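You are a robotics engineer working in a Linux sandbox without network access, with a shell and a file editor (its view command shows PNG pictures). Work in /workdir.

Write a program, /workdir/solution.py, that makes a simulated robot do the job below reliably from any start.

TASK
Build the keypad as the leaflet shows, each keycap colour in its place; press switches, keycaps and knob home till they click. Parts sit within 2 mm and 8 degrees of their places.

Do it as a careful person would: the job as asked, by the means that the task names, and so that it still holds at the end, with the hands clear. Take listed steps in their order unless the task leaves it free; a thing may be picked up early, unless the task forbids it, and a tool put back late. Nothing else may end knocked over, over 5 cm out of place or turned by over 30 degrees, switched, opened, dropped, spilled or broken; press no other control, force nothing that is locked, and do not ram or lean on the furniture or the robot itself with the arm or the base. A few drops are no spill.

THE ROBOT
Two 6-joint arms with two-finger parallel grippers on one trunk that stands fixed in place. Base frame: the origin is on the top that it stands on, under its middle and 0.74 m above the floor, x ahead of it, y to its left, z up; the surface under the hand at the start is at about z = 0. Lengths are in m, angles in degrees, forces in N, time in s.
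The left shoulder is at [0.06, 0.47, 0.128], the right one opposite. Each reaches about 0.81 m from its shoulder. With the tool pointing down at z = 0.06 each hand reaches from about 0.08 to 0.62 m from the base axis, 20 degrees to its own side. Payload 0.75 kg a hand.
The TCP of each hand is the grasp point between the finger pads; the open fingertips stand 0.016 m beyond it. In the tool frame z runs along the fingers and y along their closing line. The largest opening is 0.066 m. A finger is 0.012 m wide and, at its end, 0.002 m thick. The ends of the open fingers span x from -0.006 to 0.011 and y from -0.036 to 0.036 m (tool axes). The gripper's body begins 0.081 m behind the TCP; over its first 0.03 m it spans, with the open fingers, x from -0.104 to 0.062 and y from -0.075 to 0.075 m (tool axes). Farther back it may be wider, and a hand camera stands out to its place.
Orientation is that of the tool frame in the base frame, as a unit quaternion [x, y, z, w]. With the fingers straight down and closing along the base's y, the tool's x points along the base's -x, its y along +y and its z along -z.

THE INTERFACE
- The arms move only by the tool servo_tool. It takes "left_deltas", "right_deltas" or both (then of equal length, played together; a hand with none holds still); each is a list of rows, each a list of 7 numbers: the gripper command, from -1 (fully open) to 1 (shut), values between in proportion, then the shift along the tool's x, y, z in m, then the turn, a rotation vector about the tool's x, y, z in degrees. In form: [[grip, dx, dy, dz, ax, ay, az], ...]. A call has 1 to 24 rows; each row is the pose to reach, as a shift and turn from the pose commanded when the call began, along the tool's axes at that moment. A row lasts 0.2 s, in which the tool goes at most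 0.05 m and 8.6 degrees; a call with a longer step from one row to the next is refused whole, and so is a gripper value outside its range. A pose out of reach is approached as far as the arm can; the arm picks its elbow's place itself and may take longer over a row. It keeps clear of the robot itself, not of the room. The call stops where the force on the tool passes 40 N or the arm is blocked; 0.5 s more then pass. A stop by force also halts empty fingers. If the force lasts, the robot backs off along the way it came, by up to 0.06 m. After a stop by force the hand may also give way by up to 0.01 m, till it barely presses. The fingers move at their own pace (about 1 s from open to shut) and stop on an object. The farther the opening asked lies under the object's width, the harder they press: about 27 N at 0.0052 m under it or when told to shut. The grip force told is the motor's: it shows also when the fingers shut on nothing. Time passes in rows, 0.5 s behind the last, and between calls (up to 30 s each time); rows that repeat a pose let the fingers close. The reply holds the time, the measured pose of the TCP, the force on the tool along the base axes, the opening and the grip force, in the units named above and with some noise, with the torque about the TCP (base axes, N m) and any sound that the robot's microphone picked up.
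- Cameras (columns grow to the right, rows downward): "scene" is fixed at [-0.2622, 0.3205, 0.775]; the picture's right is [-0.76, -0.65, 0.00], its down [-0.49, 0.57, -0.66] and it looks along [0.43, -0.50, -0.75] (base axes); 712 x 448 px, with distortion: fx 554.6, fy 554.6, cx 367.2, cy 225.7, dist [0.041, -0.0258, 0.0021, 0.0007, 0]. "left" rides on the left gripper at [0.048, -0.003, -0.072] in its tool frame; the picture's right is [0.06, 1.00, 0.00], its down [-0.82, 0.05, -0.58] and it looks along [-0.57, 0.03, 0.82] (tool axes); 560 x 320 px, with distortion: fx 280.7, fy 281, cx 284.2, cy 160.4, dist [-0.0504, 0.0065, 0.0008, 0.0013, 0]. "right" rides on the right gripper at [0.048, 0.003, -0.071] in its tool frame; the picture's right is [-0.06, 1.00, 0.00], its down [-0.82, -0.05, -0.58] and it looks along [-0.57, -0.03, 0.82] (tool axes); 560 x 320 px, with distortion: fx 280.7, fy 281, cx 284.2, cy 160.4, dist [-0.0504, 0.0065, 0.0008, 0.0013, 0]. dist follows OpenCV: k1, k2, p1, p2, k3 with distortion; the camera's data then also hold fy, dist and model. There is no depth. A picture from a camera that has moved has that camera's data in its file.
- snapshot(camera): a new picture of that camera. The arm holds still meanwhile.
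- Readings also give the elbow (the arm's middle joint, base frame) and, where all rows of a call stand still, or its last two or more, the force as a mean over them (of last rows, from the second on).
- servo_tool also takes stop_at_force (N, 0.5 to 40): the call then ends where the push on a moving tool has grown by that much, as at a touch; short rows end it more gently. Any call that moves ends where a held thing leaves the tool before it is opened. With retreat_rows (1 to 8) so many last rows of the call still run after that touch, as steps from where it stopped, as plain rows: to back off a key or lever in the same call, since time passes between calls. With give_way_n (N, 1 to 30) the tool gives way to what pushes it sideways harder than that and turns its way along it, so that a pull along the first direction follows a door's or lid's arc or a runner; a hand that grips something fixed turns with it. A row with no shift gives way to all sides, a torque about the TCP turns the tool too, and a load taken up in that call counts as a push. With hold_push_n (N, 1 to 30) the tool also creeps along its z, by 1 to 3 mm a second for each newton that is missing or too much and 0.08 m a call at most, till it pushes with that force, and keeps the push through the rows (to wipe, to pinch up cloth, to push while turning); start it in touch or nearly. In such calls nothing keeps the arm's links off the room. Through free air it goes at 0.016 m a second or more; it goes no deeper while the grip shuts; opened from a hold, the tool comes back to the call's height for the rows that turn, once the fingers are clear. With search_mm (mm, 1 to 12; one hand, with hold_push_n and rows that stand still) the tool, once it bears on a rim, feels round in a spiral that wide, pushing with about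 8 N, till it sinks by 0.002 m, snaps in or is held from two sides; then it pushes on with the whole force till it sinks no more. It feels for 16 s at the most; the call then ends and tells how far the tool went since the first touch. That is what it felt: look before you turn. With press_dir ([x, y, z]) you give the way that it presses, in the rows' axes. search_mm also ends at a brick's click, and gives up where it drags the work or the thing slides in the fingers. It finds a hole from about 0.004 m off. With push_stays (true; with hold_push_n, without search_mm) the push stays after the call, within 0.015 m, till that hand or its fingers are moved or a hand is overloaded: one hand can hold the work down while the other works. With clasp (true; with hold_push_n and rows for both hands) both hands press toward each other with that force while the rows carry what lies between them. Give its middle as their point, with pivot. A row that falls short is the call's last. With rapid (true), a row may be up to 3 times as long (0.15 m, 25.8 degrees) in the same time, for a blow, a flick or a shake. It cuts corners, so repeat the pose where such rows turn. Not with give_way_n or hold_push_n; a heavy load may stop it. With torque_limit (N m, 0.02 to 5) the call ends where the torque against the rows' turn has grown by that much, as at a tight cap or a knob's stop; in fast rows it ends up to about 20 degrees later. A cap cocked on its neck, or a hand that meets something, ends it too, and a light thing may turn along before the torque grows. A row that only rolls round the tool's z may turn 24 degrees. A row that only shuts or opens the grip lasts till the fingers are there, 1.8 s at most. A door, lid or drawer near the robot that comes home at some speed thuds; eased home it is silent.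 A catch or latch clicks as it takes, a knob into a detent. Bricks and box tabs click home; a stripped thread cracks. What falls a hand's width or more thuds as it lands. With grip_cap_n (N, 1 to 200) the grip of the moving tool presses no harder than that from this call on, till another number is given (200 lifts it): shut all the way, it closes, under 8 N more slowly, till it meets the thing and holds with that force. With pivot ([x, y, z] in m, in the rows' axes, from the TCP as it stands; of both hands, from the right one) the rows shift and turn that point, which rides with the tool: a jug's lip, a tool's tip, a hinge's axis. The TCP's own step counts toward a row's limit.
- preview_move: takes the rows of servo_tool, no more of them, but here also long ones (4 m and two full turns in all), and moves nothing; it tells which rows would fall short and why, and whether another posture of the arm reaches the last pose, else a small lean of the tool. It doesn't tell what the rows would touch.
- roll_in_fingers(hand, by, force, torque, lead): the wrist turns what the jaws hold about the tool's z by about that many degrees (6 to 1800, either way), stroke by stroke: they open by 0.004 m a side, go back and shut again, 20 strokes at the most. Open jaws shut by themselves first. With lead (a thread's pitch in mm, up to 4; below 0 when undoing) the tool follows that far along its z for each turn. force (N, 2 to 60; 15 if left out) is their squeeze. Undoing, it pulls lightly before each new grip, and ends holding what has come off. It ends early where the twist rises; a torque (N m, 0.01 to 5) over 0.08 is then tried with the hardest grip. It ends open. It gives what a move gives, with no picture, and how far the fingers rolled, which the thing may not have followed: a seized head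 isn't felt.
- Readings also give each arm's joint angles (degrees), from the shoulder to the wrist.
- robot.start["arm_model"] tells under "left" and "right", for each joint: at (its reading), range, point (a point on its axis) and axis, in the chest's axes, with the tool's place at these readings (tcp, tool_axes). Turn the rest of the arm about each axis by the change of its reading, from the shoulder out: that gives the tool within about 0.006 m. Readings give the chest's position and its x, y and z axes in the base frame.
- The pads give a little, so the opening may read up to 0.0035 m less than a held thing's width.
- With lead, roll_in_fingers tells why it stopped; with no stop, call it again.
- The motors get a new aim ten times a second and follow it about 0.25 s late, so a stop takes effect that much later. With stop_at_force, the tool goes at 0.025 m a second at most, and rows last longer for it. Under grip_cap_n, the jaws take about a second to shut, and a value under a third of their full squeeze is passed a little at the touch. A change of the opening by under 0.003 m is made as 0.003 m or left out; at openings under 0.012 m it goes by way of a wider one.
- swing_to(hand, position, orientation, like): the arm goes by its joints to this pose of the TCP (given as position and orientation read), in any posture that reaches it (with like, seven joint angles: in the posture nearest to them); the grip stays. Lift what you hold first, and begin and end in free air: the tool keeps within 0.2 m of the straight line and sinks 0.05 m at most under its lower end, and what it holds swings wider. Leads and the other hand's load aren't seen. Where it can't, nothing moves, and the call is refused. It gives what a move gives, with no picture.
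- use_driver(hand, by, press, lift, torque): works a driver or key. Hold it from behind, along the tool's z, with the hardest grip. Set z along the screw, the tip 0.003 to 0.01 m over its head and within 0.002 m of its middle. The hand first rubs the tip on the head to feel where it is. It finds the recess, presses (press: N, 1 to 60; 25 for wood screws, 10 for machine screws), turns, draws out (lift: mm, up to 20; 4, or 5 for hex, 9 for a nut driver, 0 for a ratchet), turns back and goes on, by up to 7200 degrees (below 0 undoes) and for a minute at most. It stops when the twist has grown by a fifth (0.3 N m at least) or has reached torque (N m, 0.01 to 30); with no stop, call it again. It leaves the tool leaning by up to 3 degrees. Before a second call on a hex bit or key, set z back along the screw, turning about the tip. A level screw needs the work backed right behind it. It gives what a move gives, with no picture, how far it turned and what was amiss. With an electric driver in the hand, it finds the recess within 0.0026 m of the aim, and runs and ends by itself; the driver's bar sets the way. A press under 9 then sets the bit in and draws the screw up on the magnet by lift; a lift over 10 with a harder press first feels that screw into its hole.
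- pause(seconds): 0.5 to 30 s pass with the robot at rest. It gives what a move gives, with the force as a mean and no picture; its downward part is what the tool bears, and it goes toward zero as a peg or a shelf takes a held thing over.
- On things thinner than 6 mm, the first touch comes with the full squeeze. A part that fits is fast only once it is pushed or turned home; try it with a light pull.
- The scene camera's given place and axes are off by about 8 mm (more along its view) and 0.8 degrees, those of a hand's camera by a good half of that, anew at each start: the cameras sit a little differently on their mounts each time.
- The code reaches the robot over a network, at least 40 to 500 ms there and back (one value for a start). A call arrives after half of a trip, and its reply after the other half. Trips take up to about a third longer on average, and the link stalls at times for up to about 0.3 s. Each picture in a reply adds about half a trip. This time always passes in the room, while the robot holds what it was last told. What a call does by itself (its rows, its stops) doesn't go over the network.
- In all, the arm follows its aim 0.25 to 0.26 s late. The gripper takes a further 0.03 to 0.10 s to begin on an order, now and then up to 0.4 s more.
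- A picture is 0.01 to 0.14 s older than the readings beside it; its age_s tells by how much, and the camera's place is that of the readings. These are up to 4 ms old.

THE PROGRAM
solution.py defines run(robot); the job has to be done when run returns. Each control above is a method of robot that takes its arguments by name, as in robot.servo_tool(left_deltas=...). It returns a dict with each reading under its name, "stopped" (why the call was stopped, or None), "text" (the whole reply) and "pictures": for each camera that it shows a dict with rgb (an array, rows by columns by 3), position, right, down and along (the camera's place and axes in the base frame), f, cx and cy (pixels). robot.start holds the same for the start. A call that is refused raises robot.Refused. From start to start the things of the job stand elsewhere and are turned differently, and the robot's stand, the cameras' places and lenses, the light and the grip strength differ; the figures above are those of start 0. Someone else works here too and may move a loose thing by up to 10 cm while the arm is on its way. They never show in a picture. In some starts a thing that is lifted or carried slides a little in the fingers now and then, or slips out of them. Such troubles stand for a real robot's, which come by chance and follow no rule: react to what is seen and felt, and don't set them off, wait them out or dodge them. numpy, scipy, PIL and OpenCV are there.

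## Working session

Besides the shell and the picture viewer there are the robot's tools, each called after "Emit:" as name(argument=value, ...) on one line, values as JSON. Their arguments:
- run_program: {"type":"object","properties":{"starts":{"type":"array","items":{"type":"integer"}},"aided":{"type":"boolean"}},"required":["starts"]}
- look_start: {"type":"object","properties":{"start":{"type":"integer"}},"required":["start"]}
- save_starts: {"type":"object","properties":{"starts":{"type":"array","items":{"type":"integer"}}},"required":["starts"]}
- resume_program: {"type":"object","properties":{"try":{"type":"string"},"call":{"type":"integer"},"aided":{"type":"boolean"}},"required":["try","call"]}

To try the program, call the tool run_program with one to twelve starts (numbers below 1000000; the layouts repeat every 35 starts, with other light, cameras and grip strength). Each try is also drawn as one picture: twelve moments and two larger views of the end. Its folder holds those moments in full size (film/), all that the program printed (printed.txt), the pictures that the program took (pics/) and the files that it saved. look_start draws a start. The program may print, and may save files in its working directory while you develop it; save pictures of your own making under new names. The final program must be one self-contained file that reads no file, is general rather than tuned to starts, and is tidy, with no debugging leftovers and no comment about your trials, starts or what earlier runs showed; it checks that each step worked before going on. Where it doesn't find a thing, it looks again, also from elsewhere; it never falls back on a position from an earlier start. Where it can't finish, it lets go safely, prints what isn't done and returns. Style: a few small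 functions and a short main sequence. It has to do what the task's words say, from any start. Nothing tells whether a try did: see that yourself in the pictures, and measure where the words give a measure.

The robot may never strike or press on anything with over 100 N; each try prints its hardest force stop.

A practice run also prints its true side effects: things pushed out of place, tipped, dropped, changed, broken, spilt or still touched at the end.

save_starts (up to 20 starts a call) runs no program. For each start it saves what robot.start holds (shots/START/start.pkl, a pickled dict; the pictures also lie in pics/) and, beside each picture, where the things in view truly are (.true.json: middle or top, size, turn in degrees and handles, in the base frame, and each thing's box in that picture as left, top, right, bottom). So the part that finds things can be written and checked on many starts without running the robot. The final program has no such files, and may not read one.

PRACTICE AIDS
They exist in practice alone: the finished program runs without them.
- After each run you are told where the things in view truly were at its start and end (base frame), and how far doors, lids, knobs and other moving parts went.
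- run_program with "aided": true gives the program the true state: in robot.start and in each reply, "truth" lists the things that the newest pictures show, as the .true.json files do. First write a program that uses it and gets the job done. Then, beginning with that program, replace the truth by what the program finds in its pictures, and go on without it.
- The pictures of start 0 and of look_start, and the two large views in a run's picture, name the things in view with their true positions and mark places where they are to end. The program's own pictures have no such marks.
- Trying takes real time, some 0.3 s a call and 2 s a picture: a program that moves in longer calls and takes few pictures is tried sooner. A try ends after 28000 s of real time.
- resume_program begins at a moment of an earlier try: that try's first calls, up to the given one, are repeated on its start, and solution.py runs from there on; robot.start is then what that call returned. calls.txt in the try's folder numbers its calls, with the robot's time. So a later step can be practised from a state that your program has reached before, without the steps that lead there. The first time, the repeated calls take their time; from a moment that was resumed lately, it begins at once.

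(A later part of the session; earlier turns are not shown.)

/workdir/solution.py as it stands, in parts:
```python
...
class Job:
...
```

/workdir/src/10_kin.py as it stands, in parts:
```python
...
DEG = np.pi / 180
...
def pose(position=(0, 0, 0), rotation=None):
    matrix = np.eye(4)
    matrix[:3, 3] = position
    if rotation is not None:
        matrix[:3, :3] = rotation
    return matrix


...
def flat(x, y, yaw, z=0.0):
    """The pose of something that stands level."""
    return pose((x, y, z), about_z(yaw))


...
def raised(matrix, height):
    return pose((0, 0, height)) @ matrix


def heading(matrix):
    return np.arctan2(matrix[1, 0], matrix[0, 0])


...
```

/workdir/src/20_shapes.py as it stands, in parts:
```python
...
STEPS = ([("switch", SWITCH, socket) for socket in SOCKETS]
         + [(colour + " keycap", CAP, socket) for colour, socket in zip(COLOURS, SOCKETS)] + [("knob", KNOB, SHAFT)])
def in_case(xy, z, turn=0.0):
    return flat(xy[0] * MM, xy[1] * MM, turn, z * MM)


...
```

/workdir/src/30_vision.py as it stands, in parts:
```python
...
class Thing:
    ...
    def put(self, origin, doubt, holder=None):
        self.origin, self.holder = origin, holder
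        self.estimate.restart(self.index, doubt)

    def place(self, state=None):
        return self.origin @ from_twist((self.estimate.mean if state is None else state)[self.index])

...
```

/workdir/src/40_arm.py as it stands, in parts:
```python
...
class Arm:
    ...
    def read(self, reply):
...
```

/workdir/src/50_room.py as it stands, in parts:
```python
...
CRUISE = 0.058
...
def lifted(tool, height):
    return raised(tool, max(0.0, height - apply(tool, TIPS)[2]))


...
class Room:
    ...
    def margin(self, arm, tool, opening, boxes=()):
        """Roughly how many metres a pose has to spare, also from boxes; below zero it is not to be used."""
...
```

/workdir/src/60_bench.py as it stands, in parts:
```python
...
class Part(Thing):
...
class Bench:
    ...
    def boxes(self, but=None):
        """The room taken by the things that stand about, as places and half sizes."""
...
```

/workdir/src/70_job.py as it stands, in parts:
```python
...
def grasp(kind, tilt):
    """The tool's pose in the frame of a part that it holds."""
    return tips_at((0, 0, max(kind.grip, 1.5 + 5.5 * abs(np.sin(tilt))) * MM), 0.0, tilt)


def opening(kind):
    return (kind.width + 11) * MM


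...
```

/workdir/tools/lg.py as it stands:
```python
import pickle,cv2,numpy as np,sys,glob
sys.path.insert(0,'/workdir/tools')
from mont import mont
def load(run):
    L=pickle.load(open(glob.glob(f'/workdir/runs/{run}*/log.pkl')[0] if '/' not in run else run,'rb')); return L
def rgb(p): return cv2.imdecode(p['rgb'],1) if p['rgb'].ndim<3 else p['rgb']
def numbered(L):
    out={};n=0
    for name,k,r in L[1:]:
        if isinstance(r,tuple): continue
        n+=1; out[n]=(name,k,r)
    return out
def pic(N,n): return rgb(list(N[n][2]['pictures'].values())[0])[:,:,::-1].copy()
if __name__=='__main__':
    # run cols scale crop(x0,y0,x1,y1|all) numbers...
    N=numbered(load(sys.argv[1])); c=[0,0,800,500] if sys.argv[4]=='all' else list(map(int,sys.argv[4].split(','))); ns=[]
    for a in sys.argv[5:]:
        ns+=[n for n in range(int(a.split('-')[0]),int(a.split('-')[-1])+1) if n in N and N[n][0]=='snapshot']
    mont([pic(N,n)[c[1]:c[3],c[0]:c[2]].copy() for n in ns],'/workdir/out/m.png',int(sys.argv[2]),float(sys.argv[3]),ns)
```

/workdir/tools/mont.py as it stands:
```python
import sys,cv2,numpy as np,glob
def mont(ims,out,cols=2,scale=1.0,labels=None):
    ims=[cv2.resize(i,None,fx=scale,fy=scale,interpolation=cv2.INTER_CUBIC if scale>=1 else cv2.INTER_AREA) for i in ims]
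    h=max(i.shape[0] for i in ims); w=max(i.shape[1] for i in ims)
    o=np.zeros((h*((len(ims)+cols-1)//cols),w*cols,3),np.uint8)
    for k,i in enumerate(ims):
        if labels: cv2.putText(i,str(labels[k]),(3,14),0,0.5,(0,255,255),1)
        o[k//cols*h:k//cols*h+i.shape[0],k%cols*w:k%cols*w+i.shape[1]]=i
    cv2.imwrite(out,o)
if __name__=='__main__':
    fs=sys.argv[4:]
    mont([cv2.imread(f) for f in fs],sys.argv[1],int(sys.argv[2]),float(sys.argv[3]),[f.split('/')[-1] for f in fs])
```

```bash
cd /workdir && cat src/55_finding.py src/60_bench.py
```

```text
# ---------------------------------------------------------------- finding things

WORK_AREA = np.array([[-0.06, -0.60], [0.56, 0.34]])
HUES = {"red": 3, "yellow": 44, "green": 140, "blue": 222, "purple": 272}


class TopView:
    """A picture redrawn from straight above, true to scale for things of one height (mm)."""

    def __init__(self, shot, height, pitch):
        self.pitch = pitch
        x, y = np.meshgrid(*(np.arange(low, high, pitch * MM) for low, high in WORK_AREA.T))
        points = apply(inverse(shot.camera()), np.stack([x, y, np.full_like(x, height * MM)], axis=-1))
        pixels = shot.project(points)
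        clear = shot.shows(pixels) & (points[..., 2] > 0.03) & (np.linalg.norm(points, axis=-1) < 0.45)
        left, top, width, depth = cv2.boundingRect(clear.astype(np.uint8)) if clear.sum() > 100 else (0, 0, 9, 9)
        window = np.s_[top:top + depth, left:left + width]
        self.corner, self.size = WORK_AREA[0] + np.array([left, top]) * pitch * MM, (width, depth)
        self.maps = edge_maps(sample(shot.image, pixels[window]), clear[window])

    def matches(self, rings, yaws, least, apart):
        """The places where outlines lie on the picture's edges, best first."""
        shape, tables = Shape(outline(*rings), spacing=1.6 * self.pitch), []
        for yaw in yaws:
            points, along = shape.points @ about_z(yaw).T / (self.pitch * MM), shape.along @ about_z(yaw).T
            tables.append(shifted_scores(self.maps, points[:, :2], along[:, 1::-1] * (1, -1), 0, self.size) / len(points))
        scores, best = np.max(tables, axis=0), np.argmax(tables, axis=0)
        peaks = (scores > least) & (scores == cv2.dilate(scores, np.ones((int(apart / self.pitch),) * 2)))
        return [flat(*self.corner + np.array([u, v]) * self.pitch * MM, yaws[best[v, u]])
                for v, u in sorted(np.argwhere(peaks), key=lambda peak: -scores[tuple(peak)])]


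def fit_at(shot, shape, place, doubt, tries=6):
    return best_fit(shot, shape, inverse(shot.camera()) @ place, np.diag(doubt ** 2), tries)


def levelled(place):
    return flat(*place[:2, 3], heading(place))


def find_case(shot, shape):
    """How many edge points of the case a picture shows, and its place."""
    places = TopView(shot, PLATE, 2.5).matches([rectangle(132, 78, 0)], np.arange(0, 180, 3) * DEG, 0.1, 40)[:3]
    fits = [fit_at(shot, shape, place @ flat(0, 0, turn), spread(3, 8, 2.5, 2), 10) for place in places for turn in (0, np.pi)]
    return max([(fit.matched * (fit.support > 0.62), levelled(shot.camera() @ fit.view)) for fit in fits],
               key=lambda found: found[0], default=(0, None))


def colours_at(shot, view, points):
    """The colours of those points (mm) that the picture shows, if that is most of them."""
    pixels = shot.project(apply(view, points * MM))
    shown = shot.shows(pixels)
    return sample(shot.image, pixels[shown][None])[0].clip(1) if shown.mean() > 0.55 else np.full((1, 3), np.nan)


def part_name(shot, view, kind):
    """What the colours on its top say that a part of this kind is; None if they don't fit the kind."""
    top, radius = (16, 9) if kind is KNOB else (11, 5.2) if kind is SWITCH else (10, 6)
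    rim = np.median(colours_at(shot, view, circle(2 * radius, top)), axis=0)
    middle = np.mean(colours_at(shot, view, np.vstack([circle(size, top) for size in (2, 4, 6)])), axis=0)
    if np.isnan(rim + middle).any():
        return None
    hue, saturation, _ = cv2.cvtColor(np.float32([[rim / 255]]), cv2.COLOR_RGB2HSV)[0, 0]
    shade = min(HUES, key=lambda name: abs((hue - HUES[name] + 180) % 360 - 180)) if saturation > 0.33 else "white"
    red_middle, darker = middle[0] / middle[1] > 1.3 * rim[0] / rim[1], middle[0] / rim[0]
    if kind is KNOB:
        return "knob" if (shade == "yellow" or rim.min() > 170) and darker > 0.9 else None
    if kind is SWITCH:
        return "switch" if shade == "white" and red_middle else None
    marks = {"white": not red_middle and 0.65 < darker < 0.97, "yellow": darker < 0.92}
    return shade + " keycap" if marks.get(shade, middle.min() > 1.3 * rim.min()) else None


def find_parts(shot):
    """The parts that stand upright in a picture: name, kind, place and how well they fit."""
    top, quarter = TopView(shot, 11, 1.0), np.arange(0, 90, 10) * DEG
    for kind, rings, yaws in ((SWITCH, [square(14.4, 0), square(6.9, 0)], quarter), (CAP, [square(15.5, 0)], quarter),
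                              (KNOB, [circle(25.8, 0)], [0.0])):
        for place in top.matches(rings, yaws, 0.24, 25)[:15]:
            ray = place[:3, 3] + (0, 0, 11 * MM) - shot.camera()[:3, 3]
            place = pose(ray * (1, 1, 0) / ray[2] * (kind is KNOB) * 5 * MM) @ place
            if part_name(shot, inverse(shot.camera()) @ place, kind):
                fit = fit_at(shot, kind.shape, place, spread(1, 1.5, 0.3, 4), 3)
                name = part_name(shot, fit.view, kind)
                if name and fit.support > 0.5:
                    yield name, kind, levelled(shot.camera() @ fit.view), fit.support


def leaflet_outline(count):
    """Points along the foot and the sides of the leaflet, and the directions into the paper."""
    up, across = np.array([np.sin(LEAFLET_LEAN), 0, np.cos(LEAFLET_LEAN)]), np.array([0, 1, 0])
    shares = np.linspace(0.02, 0.98, count)[:, None]
    points = [across * LEAFLET_WIDTH * (shares - 0.5), *(side * across * LEAFLET_WIDTH / 2 + up * 0.25 * shares for side in (-1, 1))]
    return np.vstack(points), np.repeat([up, across, -across], count, axis=0)


def find_leaflet(shots):
    """The middle of the leaflet's foot: where paper begins along all its edges. None if it is not seen."""
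    points, inward = leaflet_outline(20)
    places = np.array([flat(x, y, yaw * DEG) for x in np.arange(0.38, 0.56, 0.004) for y in np.arange(-0.32, 0.1, 0.006)
                       for yaw in (-4.5, -3, -1.5, 0, 1.5, 3, 4.5)], np.float32)
    probes = np.c_[np.r_[points + 4 * MM * inward, points - 4 * MM * inward], np.ones(2 * len(points))].astype(np.float32)
    scores, counts = np.zeros((2, len(places), len(points)))
    for shot in shots:
        seen = np.swapaxes((inverse(shot.camera()).astype(np.float32) @ places @ probes.T)[:, :3], 1, 2)
        pixels = shot.project(seen)
        paper, beside = np.split(np.log(sample(shot.image[..., 2] + 10, pixels).clip(1)), 2, axis=1)
        both = np.logical_and(*np.split(shot.shows(pixels) & (seen[..., 2] > 0.03), 2, axis=1))
        scores, counts = scores + both * np.clip(paper - beside, -0.3, 0.3), counts + both
    scores = np.mean(scores / (counts + 0.5), axis=1)
    note("leaflet", scores.max(), places[scores.argmax()].astype(float))
    return places[scores.argmax()].astype(float) if scores.max() > 0.08 else None


# ---------------------------------------------------------------- the bench

SPOTS = [(x, y) for x, way in ((0.40, 1), (0.25, -1), (0.10, 1)) for y in (-0.45, -0.25, -0.05, 0.15)[::way] if (x, y) != (0.10, -0.45)]
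LOOKOUT = 0.25


class Lost(Exception):
    """A thing is not where it was known to be."""

    def __init__(self, thing):
        super().__init__()
        self.thing = thing


class Stuck(Exception):
    """The job can't be taken further."""


class Part(Thing):
    def __init__(self, estimate, name, kind, place, trust):
        super().__init__(estimate, kind.shape)
        self.name, self.kind, self.trust, self.grip, self.hold = name, kind, trust, None, None
        self.put(place, spread(5, 0.2, 0.1, 4))

    def check_hold(self, shot):
        """Finds how the part lies in the fingers: about as it was taken, or else where it has slid to."""
        usual, wide = np.array([[0.8, 0.4, 0.8, 0.3, 0.3, 1], [3, 0.5, 3, 0.5, 8, 1]]) * np.repeat([MM, DEG], 3)
        fits = []
        for doubt in (wide, usual):
            self.put(self.hold, doubt, self.holder)
            fits.append(best_fit(shot, self.shape, *self.expected_in(shot)[:2], 30 if doubt is wide else 4))
        if fits[0].matched > 1.2 * fits[1].matched + 3 and fits[0].support > 0.6:
            self.hold = self.hold @ from_twist(fits[0].twist)
            note("SLID", from_twist(fits[0].twist), fits[0].matched, fits[1].matched)
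            self.put(self.hold, usual, self.holder)
        fit = self.observe(shot, support=0.4, tries=4)
        note("hold", fit and fit.support, inverse(self.hold) @ self.place(), self.holder.width * 1000)
        return fit


class Bench:
    """The arms and the things on the table, as far as they are known."""

    def __init__(self, robot):
        self.estimate, self.room = Estimate(), Room()
        self.arms = [Arm(robot, side, self.estimate) for side in ("right", "left")]
        self.case, self.case_known = Thing(self.estimate, case_shape()), False
        self.parts, self.seated = [], []
        self.arm, self.calibrated = self.arms[0], []

    def boxes(self, but=None):
        """The room taken by the things that stand about, as places and half sizes."""
        found = [(self.case.place(), np.array([66, 39, PLATE]) * MM),
                 (self.case.place() @ in_case(SHAFT, 0), np.array([3, 3, 32]) * MM)]
        found += [(self.case.place() @ in_case(xy, 0), np.array([kind.width / 2] * 2 + [kind.home + kind.height]) * MM)
                  for kind, xy in self.seated]
        return found + [(part.place(), np.array([part.kind.width / 2] * 2 + [part.kind.height]) * MM)
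                        for part in self.parts if part is not but and not part.holder]

    def held(self):
        return next((part for part in self.parts if part.holder), None)

    def forget(self, thing):
        if thing is self.case:
            self.case_known = False
        else:
            self.parts.remove(thing)

    def add_seated(self, part, xy):
        self.parts.remove(part)
        self.seated.append((part.kind, xy))
        self.case.shape = case_shape([(kind.shape, (*xy, kind.home)) for kind, xy in self.seated])

    # the arms

    def park(self, arm):
        self.room.travel(arm, pointing_down((0.33, 0.44 * arm.outward, 0.2), 0.0), height=0.12)

    def use(self, arm):
        """Makes an arm the working one; at its first use it is calibrated."""
        if arm is not self.arm:
            self.park(self.arm)
            self.arm = arm
        if arm not in self.calibrated:
            self.calibrated.append(arm)
            arm.calibrate_mount()
            if self.case_known and not self.study(self.case, 0.2, 5):
                raise Lost(self.case)

    # looking

    def look(self):
        """A picture in which the part in the hand, if any, is checked and then covered."""
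        shot, part = self.arm.look(), self.held()
        if part:
            if self.arm.width < (part.kind.width - 6) * MM:
                raise Lost(part)
            part.check_hold(shot)
            shot.cover_solid(part.expected_in(shot)[0], np.vstack(part.shape.solids) * MM)
        return shot

    def look_from_above(self, xy, distance, slant=0.0, yaw=None):
        tool = self.room.vantage(self.arm, np.r_[xy, 0.01], distance, slant, yaw)
        if tool is not None:
            self.room.travel(self.arm, tool)
        return self.look()

    def study(self, thing, distance, views):
        """Looks at a thing from several sides, which also calibrates the arm; tells whether it was there."""
        seen = 0
        for view in range(views):
            shot = self.look_from_above(thing.place()[:2, 3], distance, 24 * DEG, heading(self.arm.tool()) + np.pi + 1.3 * (view > 0))
            fit = thing.observe(shot, 0.6, tries=40)
            note("study", fit and fit.support, fit and fit.matched, self.estimate.mean[self.arm.index[:9]] / DEG)
            seen += fit is not None
            if view == 1 and not seen:
                break
        return seen > views / 2

    def look_at_case(self):
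        """Follows the case, which a touch may have nudged."""
        shot = self.look()
        for nudge in (0.3, 4):
            self.estimate.blur(self.case.index, spread(nudge, 0, 0, 0.6 * nudge))
            fit = self.case.observe(shot, 0.55)
            if fit:
                note("case", fit.support, fit.matched, fit.twist[:3] / MM)
                return shot
        raise Lost(self.case)

    def cover_leaflets(self, shot):
        for foot, half_width in self.room.leaflets:
            if half_width < 0.3:
                board = np.array([(z * np.tan(LEAFLET_LEAN), y, z) for z in (0, LEAFLET_HEIGHT) for y in (-half_width, half_width)])
                shot.cover_solid(inverse(shot.camera()) @ foot, board, 1)

    def spot_case(self, shots, views):
        """Takes the likeliest case in these pictures, if a closer look bears it out."""
        found = sorted(((*find_case(shot, self.case.shape), shot) for shot in shots), key=lambda item: -item[0])
        for matched, place, shot in found[:3]:
            note("spot case", matched, place)
            if matched > 120 and not self.case_known:
                self.case.put(place, spread(25, 0.2, 0.05, 5))
                self.case_known = bool(self.case.observe(shot, 0.6, tries=40)) and self.study(self.case, 0.17, views)

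    def spot_parts(self, shots):
        """Adds the parts that these pictures show and that are not known yet."""
        sightings = []
        for shot in shots:
            shot.cover_solid(inverse(shot.camera()) @ self.case.place(), np.r_[rectangle(134, 80, 0), rectangle(134, 80, PLATE),
                                                                               rectangle(114, 60, 37)] * MM, 1)
            sightings += find_parts(shot)
        trusts = [sum(support for other, _, at, support in sightings if other == name and distance_between(at, place) < 0.012)
                  for name, _, place, _ in sightings]
        for trust, (name, kind, place, _) in sorted(zip(trusts, sightings), key=lambda item: -item[0] - item[1][3]):
            if all(part.holder or distance_between(part.place(), place) > 0.018 for part in self.parts):
                self.parts.append(Part(self.estimate, name, kind, place, trust))
                note("found", name, trust, place[:2, 3] * 1000)

    def survey(self):
        """Looks over the whole bench: for the case, which calibrates the arm, then for the leaflet and the parts."""
        self.park(self.arms[1])
        self.use(self.arm)
        shots = [self.look_from_above(spot, LOOKOUT) for spot in SPOTS]
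        self.spot_case(shots, 4)
        self.search(lambda: self.case_known, self.case.place()[:2, 3], "the keypad case")
        for shot in shots:
            self.case.observe(shot, 0.7)
        foot = find_leaflet(shots)
        if foot is not None:
            self.room.leaflets[0] = (foot, LEAFLET_WIDTH / 2 + 0.004)
        for shot in shots:
            self.cover_leaflets(shot)
        self.spot_parts(shots)

    def search(self, found, near, what):
        """Looks around, first near a place, then everywhere and from other sides, until a thing is found."""
        spots = sorted(SPOTS, key=lambda spot: np.linalg.norm(spot - near))
        views = [(near, LOOKOUT, 0.0, None)] + [(spot, LOOKOUT, 0.0, None) for spot in spots]
        views += [(spot + shift, 0.19, 24 * DEG, yaw) for shift, yaw in ((np.array([0.04, 0.07]), 2.5), (np.array([-0.03, -0.05]), -1.0))
                  for spot in spots]
        for view in views:
            if found():
                return
            if not self.held():
                self.arm.set_opening(OPENING)
            shot = self.look_from_above(*view)
            self.cover_leaflets(shot)
            if self.case_known:
                self.spot_parts([shot])
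            else:
                self.spot_case([shot], 2)
        if not found():
            raise Stuck(what + " was not found")
```

```bash
cd /workdir && cat src/70_job.py; cat tools/dev.py tools/common.py tools/plans.py
```

```text
# ---------------------------------------------------------------- the job

Grip = namedtuple("Grip", "arm tilt")
TILTS = np.array([0, -8, 8, -15, 15, -22, 22, -29, 29, 36, 42]) * DEG
RESTS = [(x, y) for x in np.arange(0.19, 0.4, 0.04) for y in np.arange(-0.4, 0.11, 0.05)]
HOVER = 47 * MM


def grasp(kind, tilt):
    """The tool's pose in the frame of a part that it holds."""
    return tips_at((0, 0, max(kind.grip, 1.5 + 5.5 * abs(np.sin(tilt))) * MM), 0.0, tilt)


def opening(kind):
    return (kind.width + 11) * MM


class Job:
    def __init__(self, robot):
        self.bench = Bench(robot)
        self.room, self.case = self.bench.room, self.bench.case
        self.grips = [Grip(arm, tilt) for arm in self.bench.arms for tilt in TILTS]
        self.last_seen = np.array([0.25, -0.15])

    # planning

    def best_turn(self, grip, kind, place, boxes):
        """The cost of holding a part at a place with a grip, and the turn of the part's frame that is best for it."""
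        choices, boxes = [], [box for box in boxes if distance_between(box[0], place) < 0.2]
        for turn in np.arange(kind.turns) * 2 * np.pi / kind.turns:
            tool = place @ flat(0, 0, turn) @ grasp(kind, grip.tilt)
            spare = self.room.margin(grip.arm, lifted(raised(tool, 0.03), CRUISE), opening(kind))
            if spare > 0:
                spare = min(spare, self.room.margin(grip.arm, tool, opening(kind), boxes))
            if spare > 0:
                q = grip.arm.joints_for(tool)
                strain = max(0, 60 * DEG - q[2]) + 0.05 * abs(q[5]) + 0.5 * abs(q[3])
                choices.append((strain + 100 * max(0, 0.004 - spare) + 2 * grip.tilt ** 2 + max(0, grip.tilt), turn))
        return min(choices, default=(np.inf, 0.0))

    def costs(self, kind, place, but=None):
        boxes = self.bench.boxes(but)
        return np.array([self.best_turn(grip, kind, place, boxes)[0] for grip in self.grips])

    def plan(self, parts, xy, straight=True):
        """Which part to take with which grip, and where to rest it for another grip if it can't go straight in."""
        kind, other_arm = parts[0].kind, np.array([0.4 * (grip.arm is not self.bench.arm) for grip in self.grips])
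        seating = self.costs(kind, self.case.place() @ in_case(xy, kind.home + 4))
        taking = np.array([np.where([grip == part.grip for grip in self.grips], 0, np.inf) if part.holder
                           else self.costs(kind, part.place(), part) + other_arm + 1 / part.trust for part in parts])
        ways = [(taking + (seating if straight else np.inf), None)]
        if ways[0][0].min() > taking.min() + seating.min() + 2:
            for rest in (flat(x, y, yaw * DEG) for x, y in RESTS for yaw in (0, 45)[:1 + (kind is not KNOB)]):
                if all(np.max(np.abs(apply(inverse(place), rest[:3, 3])) - size) > 0.028 for place, size in self.bench.boxes()):
                    resting = self.costs(kind, rest)
                    ways.append((taking + resting + (resting + seating).min() + 1.5, rest))
        table, rest = min(ways, key=lambda way: way[0].min())
        if not np.isfinite(table.min()):
            raise Stuck("the " + parts[0].name + " or its place is out of reach")
        which, how = np.unravel_index(table.argmin(), table.shape)
        note("PLAN", parts[which].name, self.grips[how].arm.side, self.grips[how].tilt / DEG, table.min(), rest)
        return parts[which], self.grips[how], rest

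    # skills

    def pick(self, part, grip):
        self.bench.use(grip.arm)
        arm, kind = grip.arm, part.kind
        turn = self.best_turn(grip, kind, part.place(), self.bench.boxes(part))[1]
        hold = inverse(grasp(kind, grip.tilt))

        def tool(height):
            return raised(part.place() @ flat(0, 0, turn) @ inverse(hold), height)

        def confirm():
            shot = self.bench.look()
            fit = part.observe(shot, tries=30)
            note("confirm", fit and fit.support, fit and fit.twist[:3] / MM, fit and part_name(shot, fit.view, kind))
            return fit and part_name(shot, fit.view, kind)

        arm.set_opening(opening(kind) + 0.012)
        self.room.travel(arm, lifted(tool(0), 0.05))
        names = [confirm()]
        if names[0] is None and not self.bench.study(part, 0.15, 1):
            raise Lost(part)
        arm.set_opening(opening(kind))
        self.room.travel(arm, tool(0.02)) if names[0] is None else arm.move(tool(0.02))
        names.append(confirm())
        if part.name not in names:
            raise Lost(part)
        arm.move(tool(0), 0.004)
        arm.open_to(0)
        note("grasp", inverse(tool(0)) @ arm.tool(), arm.width * 1000)
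        hold[[0, 2], 3] = (inverse(arm.tool()) @ part.place())[[0, 2], 3]
        part.grip, part.hold = grip, hold
        part.put(hold, np.zeros(6), arm)
        arm.move(raised(arm.tool(), 0.02))
        self.bench.look()

    def let_go(self, part):
        arm = part.holder
        place = arm.tool() @ part.place()
        arm.open_to(opening(part.kind) - 0.003)
        part.put(levelled(place), spread(2, 0.2, 0.1, 4))
        arm.move(raised(arm.tool(), 0.028))

    def put_down(self, part, rest):
        arm = part.holder
        turn = self.best_turn(part.grip, part.kind, rest, self.bench.boxes())[1]
        self.room.travel(arm, raised(rest @ flat(0, 0, turn) @ inverse(part.place()), 0.03))
        self.bench.look()
        arm.move(raised(rest @ flat(0, 0, turn) @ inverse(part.place()), 0.006))
        arm.shift(np.array([0, 0, -(arm.tool() @ part.place())[2, 3] - 3 * MM]), 5)
        note("rest", arm.tool() @ part.place(), arm.force)
        arm.relax()
        self.let_go(part)

    def line_up(self, arm, goal, within):
        """Comes down to just over goal(0) until the fingertips are that near to its axis; gives the height left."""
        lead = np.zeros(3)
        for attempt in range(6):
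            arm.move(pose(lead) @ goal(8 * MM), 0.004)
            arm.move(pose(lead) @ goal(2.5 * MM), 0.0015)
            miss = apply(arm.tool(), TIPS) - apply(goal(2.5 * MM), TIPS)
            note("line", miss / MM)
            if np.hypot(*miss[:2]) < within * (1 + 0.15 * attempt):
                break
            lead -= 0.4 * miss * (1, 1, 0)
        return miss[2] + 2.5 * MM

    def seat(self, part, xy):
        """Sets the held part into its place and presses it home; tells whether it went in."""
        arm, kind, clicks = part.holder, part.kind, part.holder.clicks
        turn = self.best_turn(part.grip, kind, self.case.place() @ in_case(xy, kind.home + 4), self.bench.boxes())[1]
        aim = np.zeros(2)

        def goal(height):
            return raised(self.case.place() @ in_case(xy, kind.mouth, turn) @ pose((*aim, 0)) @ inverse(part.place()), height)

        def foot():
            self.bench.look_at_case()
            place = inverse(self.case.place() @ in_case(xy, 0, turn)) @ arm.tool() @ part.place()
            return place[:3, 3] / MM

        self.room.travel(arm, goal(HOVER - kind.mouth * MM))
        foot()
        for attempt in range(8):
            arm.move(goal(8 * MM), 0.006)
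            foot()
            height = self.line_up(arm, goal, kind.within * MM)
            arm.shift(np.array([0, 0, -height - (kind.mouth - kind.entered + 3.5) * MM]), 6)
            *miss, depth = foot()
            note("down", np.r_[miss, depth], arm.force, arm.clicks - clicks)
            if depth < kind.entered or kind is CAP and np.hypot(*miss) < 1.1:
                if arm.clicks == clicks:
                    arm.press(kind.press)
                note("pressed", arm.clicks - clicks, foot())
                if arm.clicks > clicks or foot()[2] < kind.entered - 0.5:
                    break
            if arm.clicks > clicks:
                break
            arm.relax()
            aim = 0.5 * aim - 0.35 * np.clip(miss, -1, 1) * MM
        else:
            arm.move(goal(HOVER - kind.mouth * MM))
            return False
        arm.relax()
        self.let_go(part)
        self.bench.add_seated(part, xy)
        for attempt in range(3):
            if arm.clicks == clicks:
                self.tap(arm, kind, self.case.place() @ in_case(xy, 0, turn), part.grip.tilt, xy, turn)
        note("SEATED", part.name, arm.clicks - clicks)
        return True

    def tap(self, arm, kind, place, tilt, xy, turn):
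        """Presses a part home with the tips of the shut fingers."""
        clicks = arm.clicks

        def goal(height):
            lowest_corner = np.sign(tilt + 0.1) * 2.5 * MM
            return raised(self.case.place() @ in_case(xy, kind.home + 1 + kind.height, turn)
                          @ tips_at((0, 0, 0), 0.0, tilt) @ pose((-lowest_corner, 0, 0)), height)

        arm.open_to(0.0)
        self.bench.look_at_case()
        arm.shift(np.array([0, 0, -self.line_up(arm, goal, 1 * MM) - 2 * MM]), 4)
        if arm.clicks == clicks:
            arm.press(35)
        note("tapped", arm.clicks - clicks, inverse(goal(0)) @ arm.tool())
        arm.relax()
        arm.move(raised(arm.tool(), 0.02))

    def fit_part(self, name, xy):
        """One step of the leaflet: finds, takes and seats a part, and starts anew where something is not as expected."""
        bench, straight = self.bench, True

        def candidates():
            return [bench.held()] if bench.held() else [part for part in bench.parts if part.name == name]

        for attempt in range(12):
            try:
                bench.search(lambda: bench.case_known, self.case.place()[:2, 3], "the keypad case")
                bench.search(candidates, self.last_seen, "the " + name)
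                part, grip, rest = self.plan(candidates(), xy, straight)
                if not part.holder:
                    self.last_seen = part.place()[:2, 3]
                    self.pick(part, grip)
                if rest is not None:
                    self.put_down(part, rest)
                elif self.seat(part, xy):
                    return
                straight = rest is not None
            except Lost as lost:
                note("LOST", getattr(lost.thing, "name", "case"))
                bench.forget(lost.thing)
                straight = True
        raise Stuck("the " + name + " would not go in")


def run(robot):
    job, done = Job(robot), 0
    try:
        job.bench.survey()
        for name, _, xy in STEPS:
            job.fit_part(name, xy)
            done += 1
    except Stuck as reason:
        print("Stopped:", reason, "- not done:", ", ".join(name for name, _, _ in STEPS[done:]))
    job.bench.park(job.bench.arm)


# ================================================================ development harness
import pickle, time
np.set_printoptions(suppress=True, linewidth=200, precision=2)
class Logged:
    def __init__(s, robot):
        s._r = robot; s.start = robot.start; s.Refused = robot.Refused; s.log = [('start', {}, robot.start)]; s.truth = {}; s.now = 0; s.n = 0
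    def __getattr__(s, name):
        def call(**k):
            try: r = getattr(s._r, name)(**k)
            except s.Refused as e:
                s.log.append((name, k, ('refused', str(e)))); raise
            s.n += 1; s.now = r.get('time_s', s.now)
            c = dict(r); c['pictures'] = {n: dict(p, rgb=cv2.imencode('.png', p['rgb'])[1]) for n, p in r.get('pictures', {}).items()}
            s.log.append((name, k, c)); s.last = r
            return r
        return call
    def dump(s): pickle.dump(s.log, open('log.pkl', 'wb'))
def extra(reply):
    skip = ('time_s', 'left_', 'right_', 'chest', 'left joints', 'right joints', 'hardest press', 'stops so far')
    return ' | '.join(l for l in reply['text'].split('\n') if l and not l.startswith(skip))
def show(m): return '%s rpy %s' % ((m[:3, 3] * 1e3).round(2), Rotation.from_matrix(m[:3, :3]).as_euler('xyz', degrees=True).round(2))
def overlay(shot, items, name=None, s=2):
    im = cv2.resize(shot.image[:, :, ::-1].astype(np.uint8), None, fx=s, fy=s, interpolation=cv2.INTER_CUBIC)
    for c in cv2.findContours(cv2.resize(shot.clear, None, fx=s, fy=s, interpolation=cv2.INTER_NEAREST), cv2.RETR_LIST, cv2.CHAIN_APPROX_NONE)[0]: cv2.polylines(im, [c], True, (255, 0, 255), 1)
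    for shape, view in items:
        p, n, seen = shot.trace(shape, view); seen &= shot.shows(p)
        for u in p[seen]: cv2.circle(im, tuple(np.round(((u + .5) * s - .5) * 16).astype(int).tolist()), 12, (0, 255, 0), -1, cv2.LINE_AA, 4)
    if name: cv2.imwrite(name, im)
    return im
ROBOT = None
def note(*items):
    def f(a):
        if isinstance(a, np.ndarray) and a.shape == (4, 4): return show(a)
        if isinstance(a, (float, np.floating)): return '%.2f' % a
        return str(a)
    print('%4d %6.1f' % (ROBOT.n, ROBOT.now), *map(f, items))
_run = run
def run(robot):
    global ROBOT
    ROBOT = robot = Logged(robot)
    try: _run(robot)
    finally: robot.dump(); print('.' * 2000)
# feasibility of every part and seat in every layout, from the truth
import sys,pickle,json,time; sys.path.insert(0,'/workdir/tools')
from lg import *
exec(''.join(open(f).read() for f in sorted(glob.glob('/workdir/src/*.py'))))
def note(*a): pass
class RB: pass
def things(s):
    out={}
    for f in glob.glob(f'/workdir/shots/{s}/pics/*.true.json'):
        for t in json.load(open(f))['things']: out[(t['name'],tuple(t['centre']))]=t
    return list(out.values())
for st in map(int,sys.argv[1:]):
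    r=RB(); r.start=pickle.load(open(f'/workdir/shots/{st}/start.pkl','rb')); job=Job(r); b=job.bench; T=things(st); b.room.leaflets[0]=(flat(.6,0,0),.2); t0=time.time()
    for t in T:
        P=flat(*t['centre'][:2],t['yaw']*DEG)
        if t['name']=='keypad case': b.case.put(P,np.zeros(6))
        if t['name']=='keypad leaflet': b.room.leaflets[0]=(P@flat(0,0,np.pi/2)@pose((-.0965,0,0)),.214)
        for name,kind,_ in STEPS[5:]:
            if name in t['name']: b.parts.append(Part(b.estimate,name,kind,P,3))
    out=[]
    for name,kind,xy in STEPS:
        for k in range(3):
            c=[p for p in b.parts if p.name==name]
            if not c: out.append('?'); b.seated.append((kind,xy)); break
            try: p,g,rest=job.plan(c,xy)
            except Stuck: out.append('STUCK(%s,%.1f,%.1f)'%(name,min(job.costs(kind,p.place(),p).min() for p in c),job.costs(kind,b.case.place()@in_case(xy,kind.home+4)).min())); b.seated.append((kind,xy)); break
            b.arm=g.arm; out.append('%s%d%s'%(g.arm.side[0].upper().replace('R',''),round(g.tilt/DEG),'>' if rest is not None else ''))
            if rest is None: b.parts.remove(p); b.seated.append((kind,xy)); break
            p.put(rest,np.zeros(6))
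    print(st,' '.join(out),'%.0fs'%(time.time()-t0),flush=True)
```

```bash
cd /workdir && export OMP_NUM_THREADS=1 && cat > tools/why.py <<'EOF'
# which margin term binds
import sys,pickle,json,time; sys.path.insert(0,'/workdir/tools')
from lg import *
src=''.join(open(f).read() for f in sorted(glob.glob('/workdir/src/*.py')))
src=src.replace('''        return min(
            (self.MOST_SWING''','''        return MIN(
            (self.MOST_SWING''')
LAST=[None]
def MIN(*a): LAST[0]=a; return min(a)
exec(src)
def note(*a): pass
class RB: pass
def things(s):
    out={}
    for f in glob.glob(f'/workdir/shots/{s}/pics/*.true.json'):
        for t in json.load(open(f))['things']: out[(t['name'],tuple(t['centre']))]=t
    return list(out.values())
N='swing_in swing_out elbow q3 q5 q4lo q4hi base upper mast wall leaf leaf2 body'.split()
st=int(sys.argv[1]); what=sys.argv[2]
r=RB(); r.start=pickle.load(open(f'/workdir/shots/{st}/start.pkl','rb')); job=Job(r); b=job.bench; T=things(st); b.room.leaflets[0]=(flat(.6,0,0),.2)
for t in T:
    P=flat(*t['centre'][:2],t['yaw']*DEG)
    if t['name']=='keypad case': b.case.put(P,np.zeros(6)); print('case',t['centre'],t['yaw'])
    if t['name']=='keypad leaflet': b.room.leaflets[0]=(P@flat(0,0,np.pi/2)@pose((-.0965,0,0)),.214)
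    for name,kind,_ in STEPS[5:]:
        if name in t['name']: b.parts.append(Part(b.estimate,name,kind,P,3))
if what.isdigit():
    name,kind,xy=STEPS[int(what)]; place=b.case.place()@in_case(xy,kind.home+4); boxes=b.boxes()
else:
    p=[p for p in b.parts if what in p.name][0]; kind=p.kind; place=p.place(); boxes=b.boxes(p)
print('at',place[:3,3].round(3),round(heading(place)/DEG))
res=[]
for g in job.grips:
    for k in range(kind.turns):
        tool=place@flat(0,0,k*2*np.pi/kind.turns)@grasp(kind,g.tilt)
        terms=[]
        for T_,bx in ((lifted(raised(tool,.03),CRUISE),()),(tool,boxes)):
            m=job.room.margin(g.arm,T_,opening(kind),bx)
            if m==-1: terms.append((-1,'reach')); continue
            terms+=[(round(v*1000,1),N[i] if i<len(N) else 'box') for i,v in enumerate(LAST[0]) if v<0.002]
        res.append((min([t[0] for t in terms] or [2]) if (-1,'reach') not in terms else -999,g.arm.side,round(g.tilt/DEG),round((heading(place)/DEG+k*360/kind.turns+180)%360-180),terms))
for x in sorted(res,key=lambda x:-x[0])[:int(sys.argv[3]) if len(sys.argv)>3 else 4]: print(x[1:4],[(float(a),b) for a,b in x[4]])
EOF
for a in "29 0" "29 4" "30 4" "7 red" "8 blue" "17 yellow" "22 white" "24 white"; do echo "== $a"; python tools/why.py $a; done
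```

```text
== 29 0
case [0.037, -0.291, 0.016] -110.0
at [ 0.072 -0.255  0.017] -110
('right', 36, 160) [(1.2, 'box')]
('right', 42, 160) [(0.8, 'box')]
('right', -29, -20) [(-5.7, 'wall'), (1.4, 'box')]
('right', 29, 160) [(-10.1, 'wall'), (1.8, 'box')]
== 29 4
case [0.037, -0.291, 0.016] -110.0
at [ 0.025 -0.264  0.017] -110
('right', 42, 160) [(-9.0, 'wall'), (-12.4, 'base'), (0.8, 'box')]
('right', 36, 160) [(-27.8, 'wall'), (-9.7, 'base'), (1.2, 'box')]
('right', -29, -20) [(-41.3, 'wall'), (-4.4, 'base'), (-11.0, 'wall'), (1.4, 'box')]
('right', 29, 160) [(-45.2, 'wall'), (-1.1, 'base'), (-15.4, 'wall'), (1.8, 'box')]
== 30 4
case [0.167, -0.322, 0.016] -29.0
at [ 0.139 -0.329  0.017] -29
('right', -22, 61) []
('right', -29, 61) [(1.4, 'box')]
('right', 42, 151) [(-0.9, 'base'), (-8.8, 'base'), (0.8, 'box')]
('right', -29, -29) [(-0.4, 'base'), (-9.4, 'base'), (1.4, 'box')]
== 7 red
case [0.23, -0.033, 0.016] 24.0
at [ 0.048 -0.328  0.   ] -12
('right', 36, 168) [(-15.0, 'base'), (-29.8, 'wall'), (-36.9, 'base')]
('right', 42, 168) [(-16.5, 'base'), (-5.0, 'wall'), (-37.3, 'base')]
('right', -29, -12) [(-15.4, 'base'), (-52.0, 'wall'), (-36.6, 'base'), (1.5, 'upper'), (-3.8, 'wall')]
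('right', 29, 168) [(-14.6, 'base'), (-59.6, 'wall'), (-36.8, 'base'), (1.6, 'upper'), (-11.6, 'wall')]
== 8 blue
case [0.27, -0.119, 0.016] 11.0
at [ 0.179 -0.529  0.   ] -14
('right', 15, -14) [(-9.7, 'base'), (-7.7, 'upper'), (-30.3, 'wall'), (-31.2, 'base'), (-14.5, 'upper'), (-30.3, 'wall')]
('right', 8, -14) [(-6.1, 'base'), (0.8, 'upper'), (-33.3, 'wall'), (-22.2, 'base'), (-4.5, 'upper'), (-33.3, 'wall')]
('right', 0, 166) [(1.2, 'q5'), (-8.6, 'base'), (-22.5, 'upper'), (-35.0, 'wall'), (1.2, 'q5'), (-13.7, 'base'), (-32.0, 'upper'), (-35.0, 'wall')]
('right', 0, -14) [(-1.8, 'base'), (-36.6, 'wall'), (-13.2, 'base'), (-36.6, 'wall')]
== 17 yellow
case [0.25, -0.077, 0.016] 120.0
at [ 0.179 -0.422  0.   ] -80
('right', -29, 10) [(-0.1, 'base'), (-0.1, 'base')]
('right', -22, 10) [(-0.3, 'base'), (-0.3, 'base')]
('right', -15, 10) [(-0.5, 'base'), (-0.9, 'base')]
('right', -8, 10) [(-1.7, 'base'), (-5.9, 'base')]
== 22 white
case [0.161, 0.005, 0.016] -161.0
at [ 0.091 -0.353  0.   ] -46
('right', 42, -136) [(-3.2, 'q5'), (-12.2, 'base'), (-7.0, 'q5'), (-12.2, 'base')]
('right', -29, 44) [(-12.3, 'base'), (0.2, 'wall'), (-12.3, 'base')]
('right', 36, -136) [(-0.8, 'q5'), (-12.6, 'base'), (-4.7, 'q5'), (-12.6, 'base')]
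('right', 29, -136) [(-13.2, 'base'), (-7.3, 'wall'), (-1.3, 'q5'), (-13.2, 'base')]
== 24 white
case [0.289, -0.065, 0.016] 179.0
at [ 0.207 -0.513  0.   ] 10
('right', 42, -170) [(-3.6, 'q5'), (-7.3, 'wall'), (-6.8, 'q5'), (-7.3, 'wall')]
('right', 36, -170) [(-1.7, 'q5'), (-9.0, 'wall'), (-5.0, 'q5'), (-9.0, 'wall')]
('right', -29, 10) [(-10.0, 'wall'), (-10.0, 'wall')]
('right', 29, -170) [(1.1, 'q5'), (-11.0, 'wall'), (-2.2, 'q5'), (-11.0, 'wall')]
```

```bash
cd /workdir && ls shots/8/pics runs runs/016 | head -60; python - <<'EOF'
import cv2,glob,numpy as np
ims=[cv2.imread(glob.glob(f'shots/{s}/pics/*scene.png')[0]) for s in (7,8,29,24)]
cv2.imwrite('out/m.png',np.vstack([np.hstack(ims[:2]),np.hstack(ims[2:])]))
EOF
```

```text
runs:
002_start1
004_start1
005_start1
006_start2
007_start2
008_start0
009_start11
009_start3
010_start10
010_start4
011_start10
011_start11
011_start26
011_start34
012_start11
012_start34
013_start11
013_start34
014_start10
014_start11
014_start34
015_start10
015_start11
015_start34
016_start25
016_start26
016_start32
016_start34

shots/8/pics:
000_left.json
000_left.png
000_left.true.json
000_right.json
000_right.png
000_right.true.json
000_scene.json
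000_scene.png
000_scene.true.jsonls: cannot access 'runs/016': No such file or directory
```

View /workdir/out/m.png

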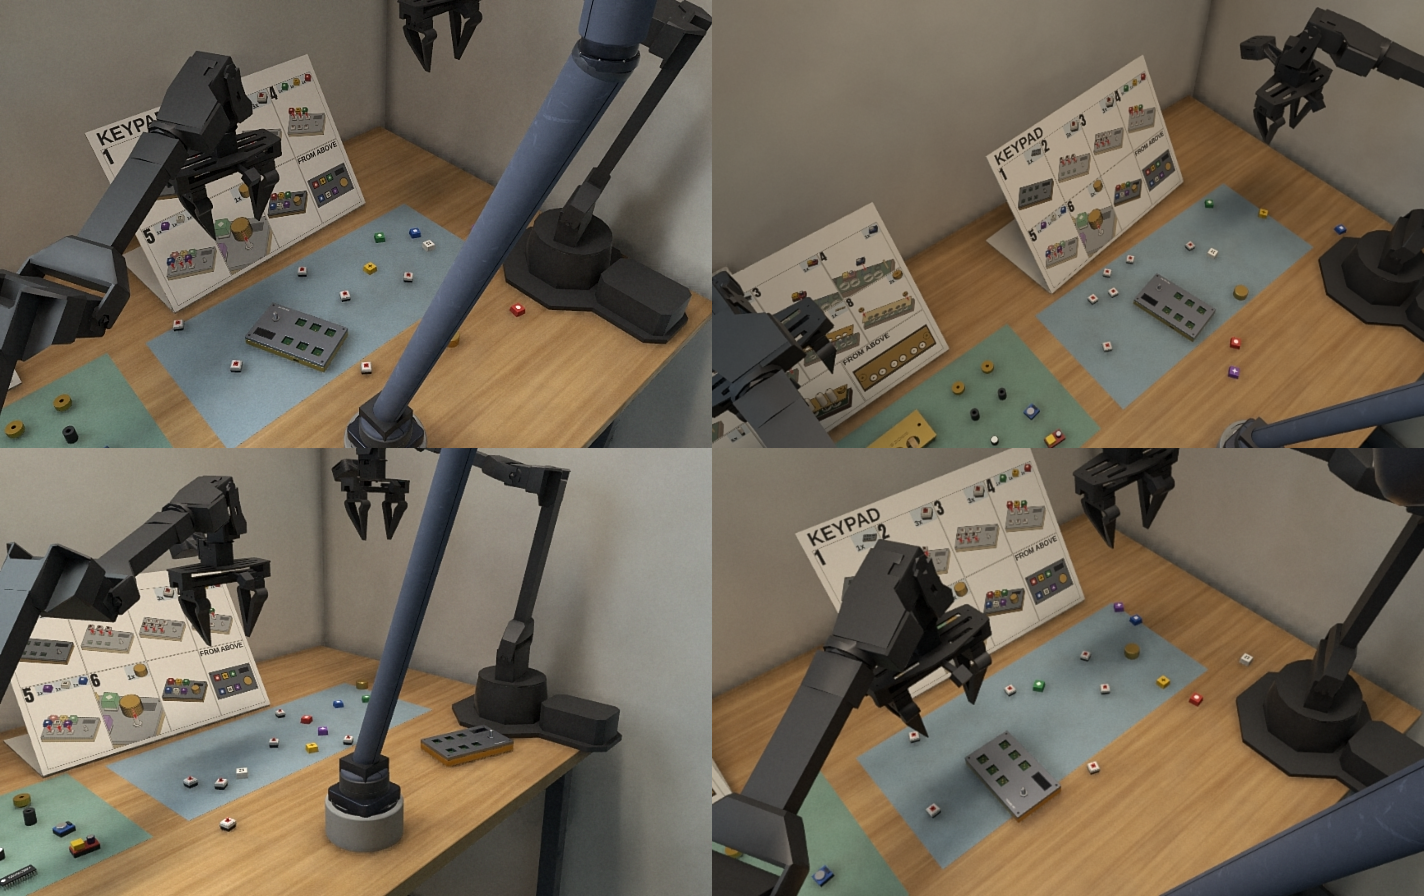

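```bash
cd /workdir && ls tools; for d in runs/00*; do echo $d $(wc -l < $d/printed.txt); done; grep -l -i "itself\|would\|preview" runs/*/printed.txt runs/*/calls.txt | head; 
```

```text
base.py
build.sh
cal1.py
cal2.py
cal3.py
cal4.py
common.py
crops.py
det0.py
dev.py
dims.py
fing.py
fric.py
fric2.py
fric3.py
fric4.py
kin.py
lags.py
lg.py
mock.py
mont.py
need.py
noise.py
plans.py
plot.py
prev.py
prev2.py
prev3.py
replay.py
shape.py
sheet.py
stats.py
stiff.py
t_core.py
top.py
v0.py
why.py
x1.py
x2.py
x3.py
x4.py
x5.py
runs/002_start1
runs/004_start1 47
runs/005_start1 71
runs/006_start2 119
runs/007_start2 2
runs/008_start0 40
runs/009_start11 0
runs/009_start3 0
runs/006_start2/printed.txt
runs/008_start0/printed.txt
runs/006_start2/calls.txt
runs/007_start2/calls.txt
runs/008_start0/calls.txtbash: runs/002_start1/printed.txt: No such file or directory
```

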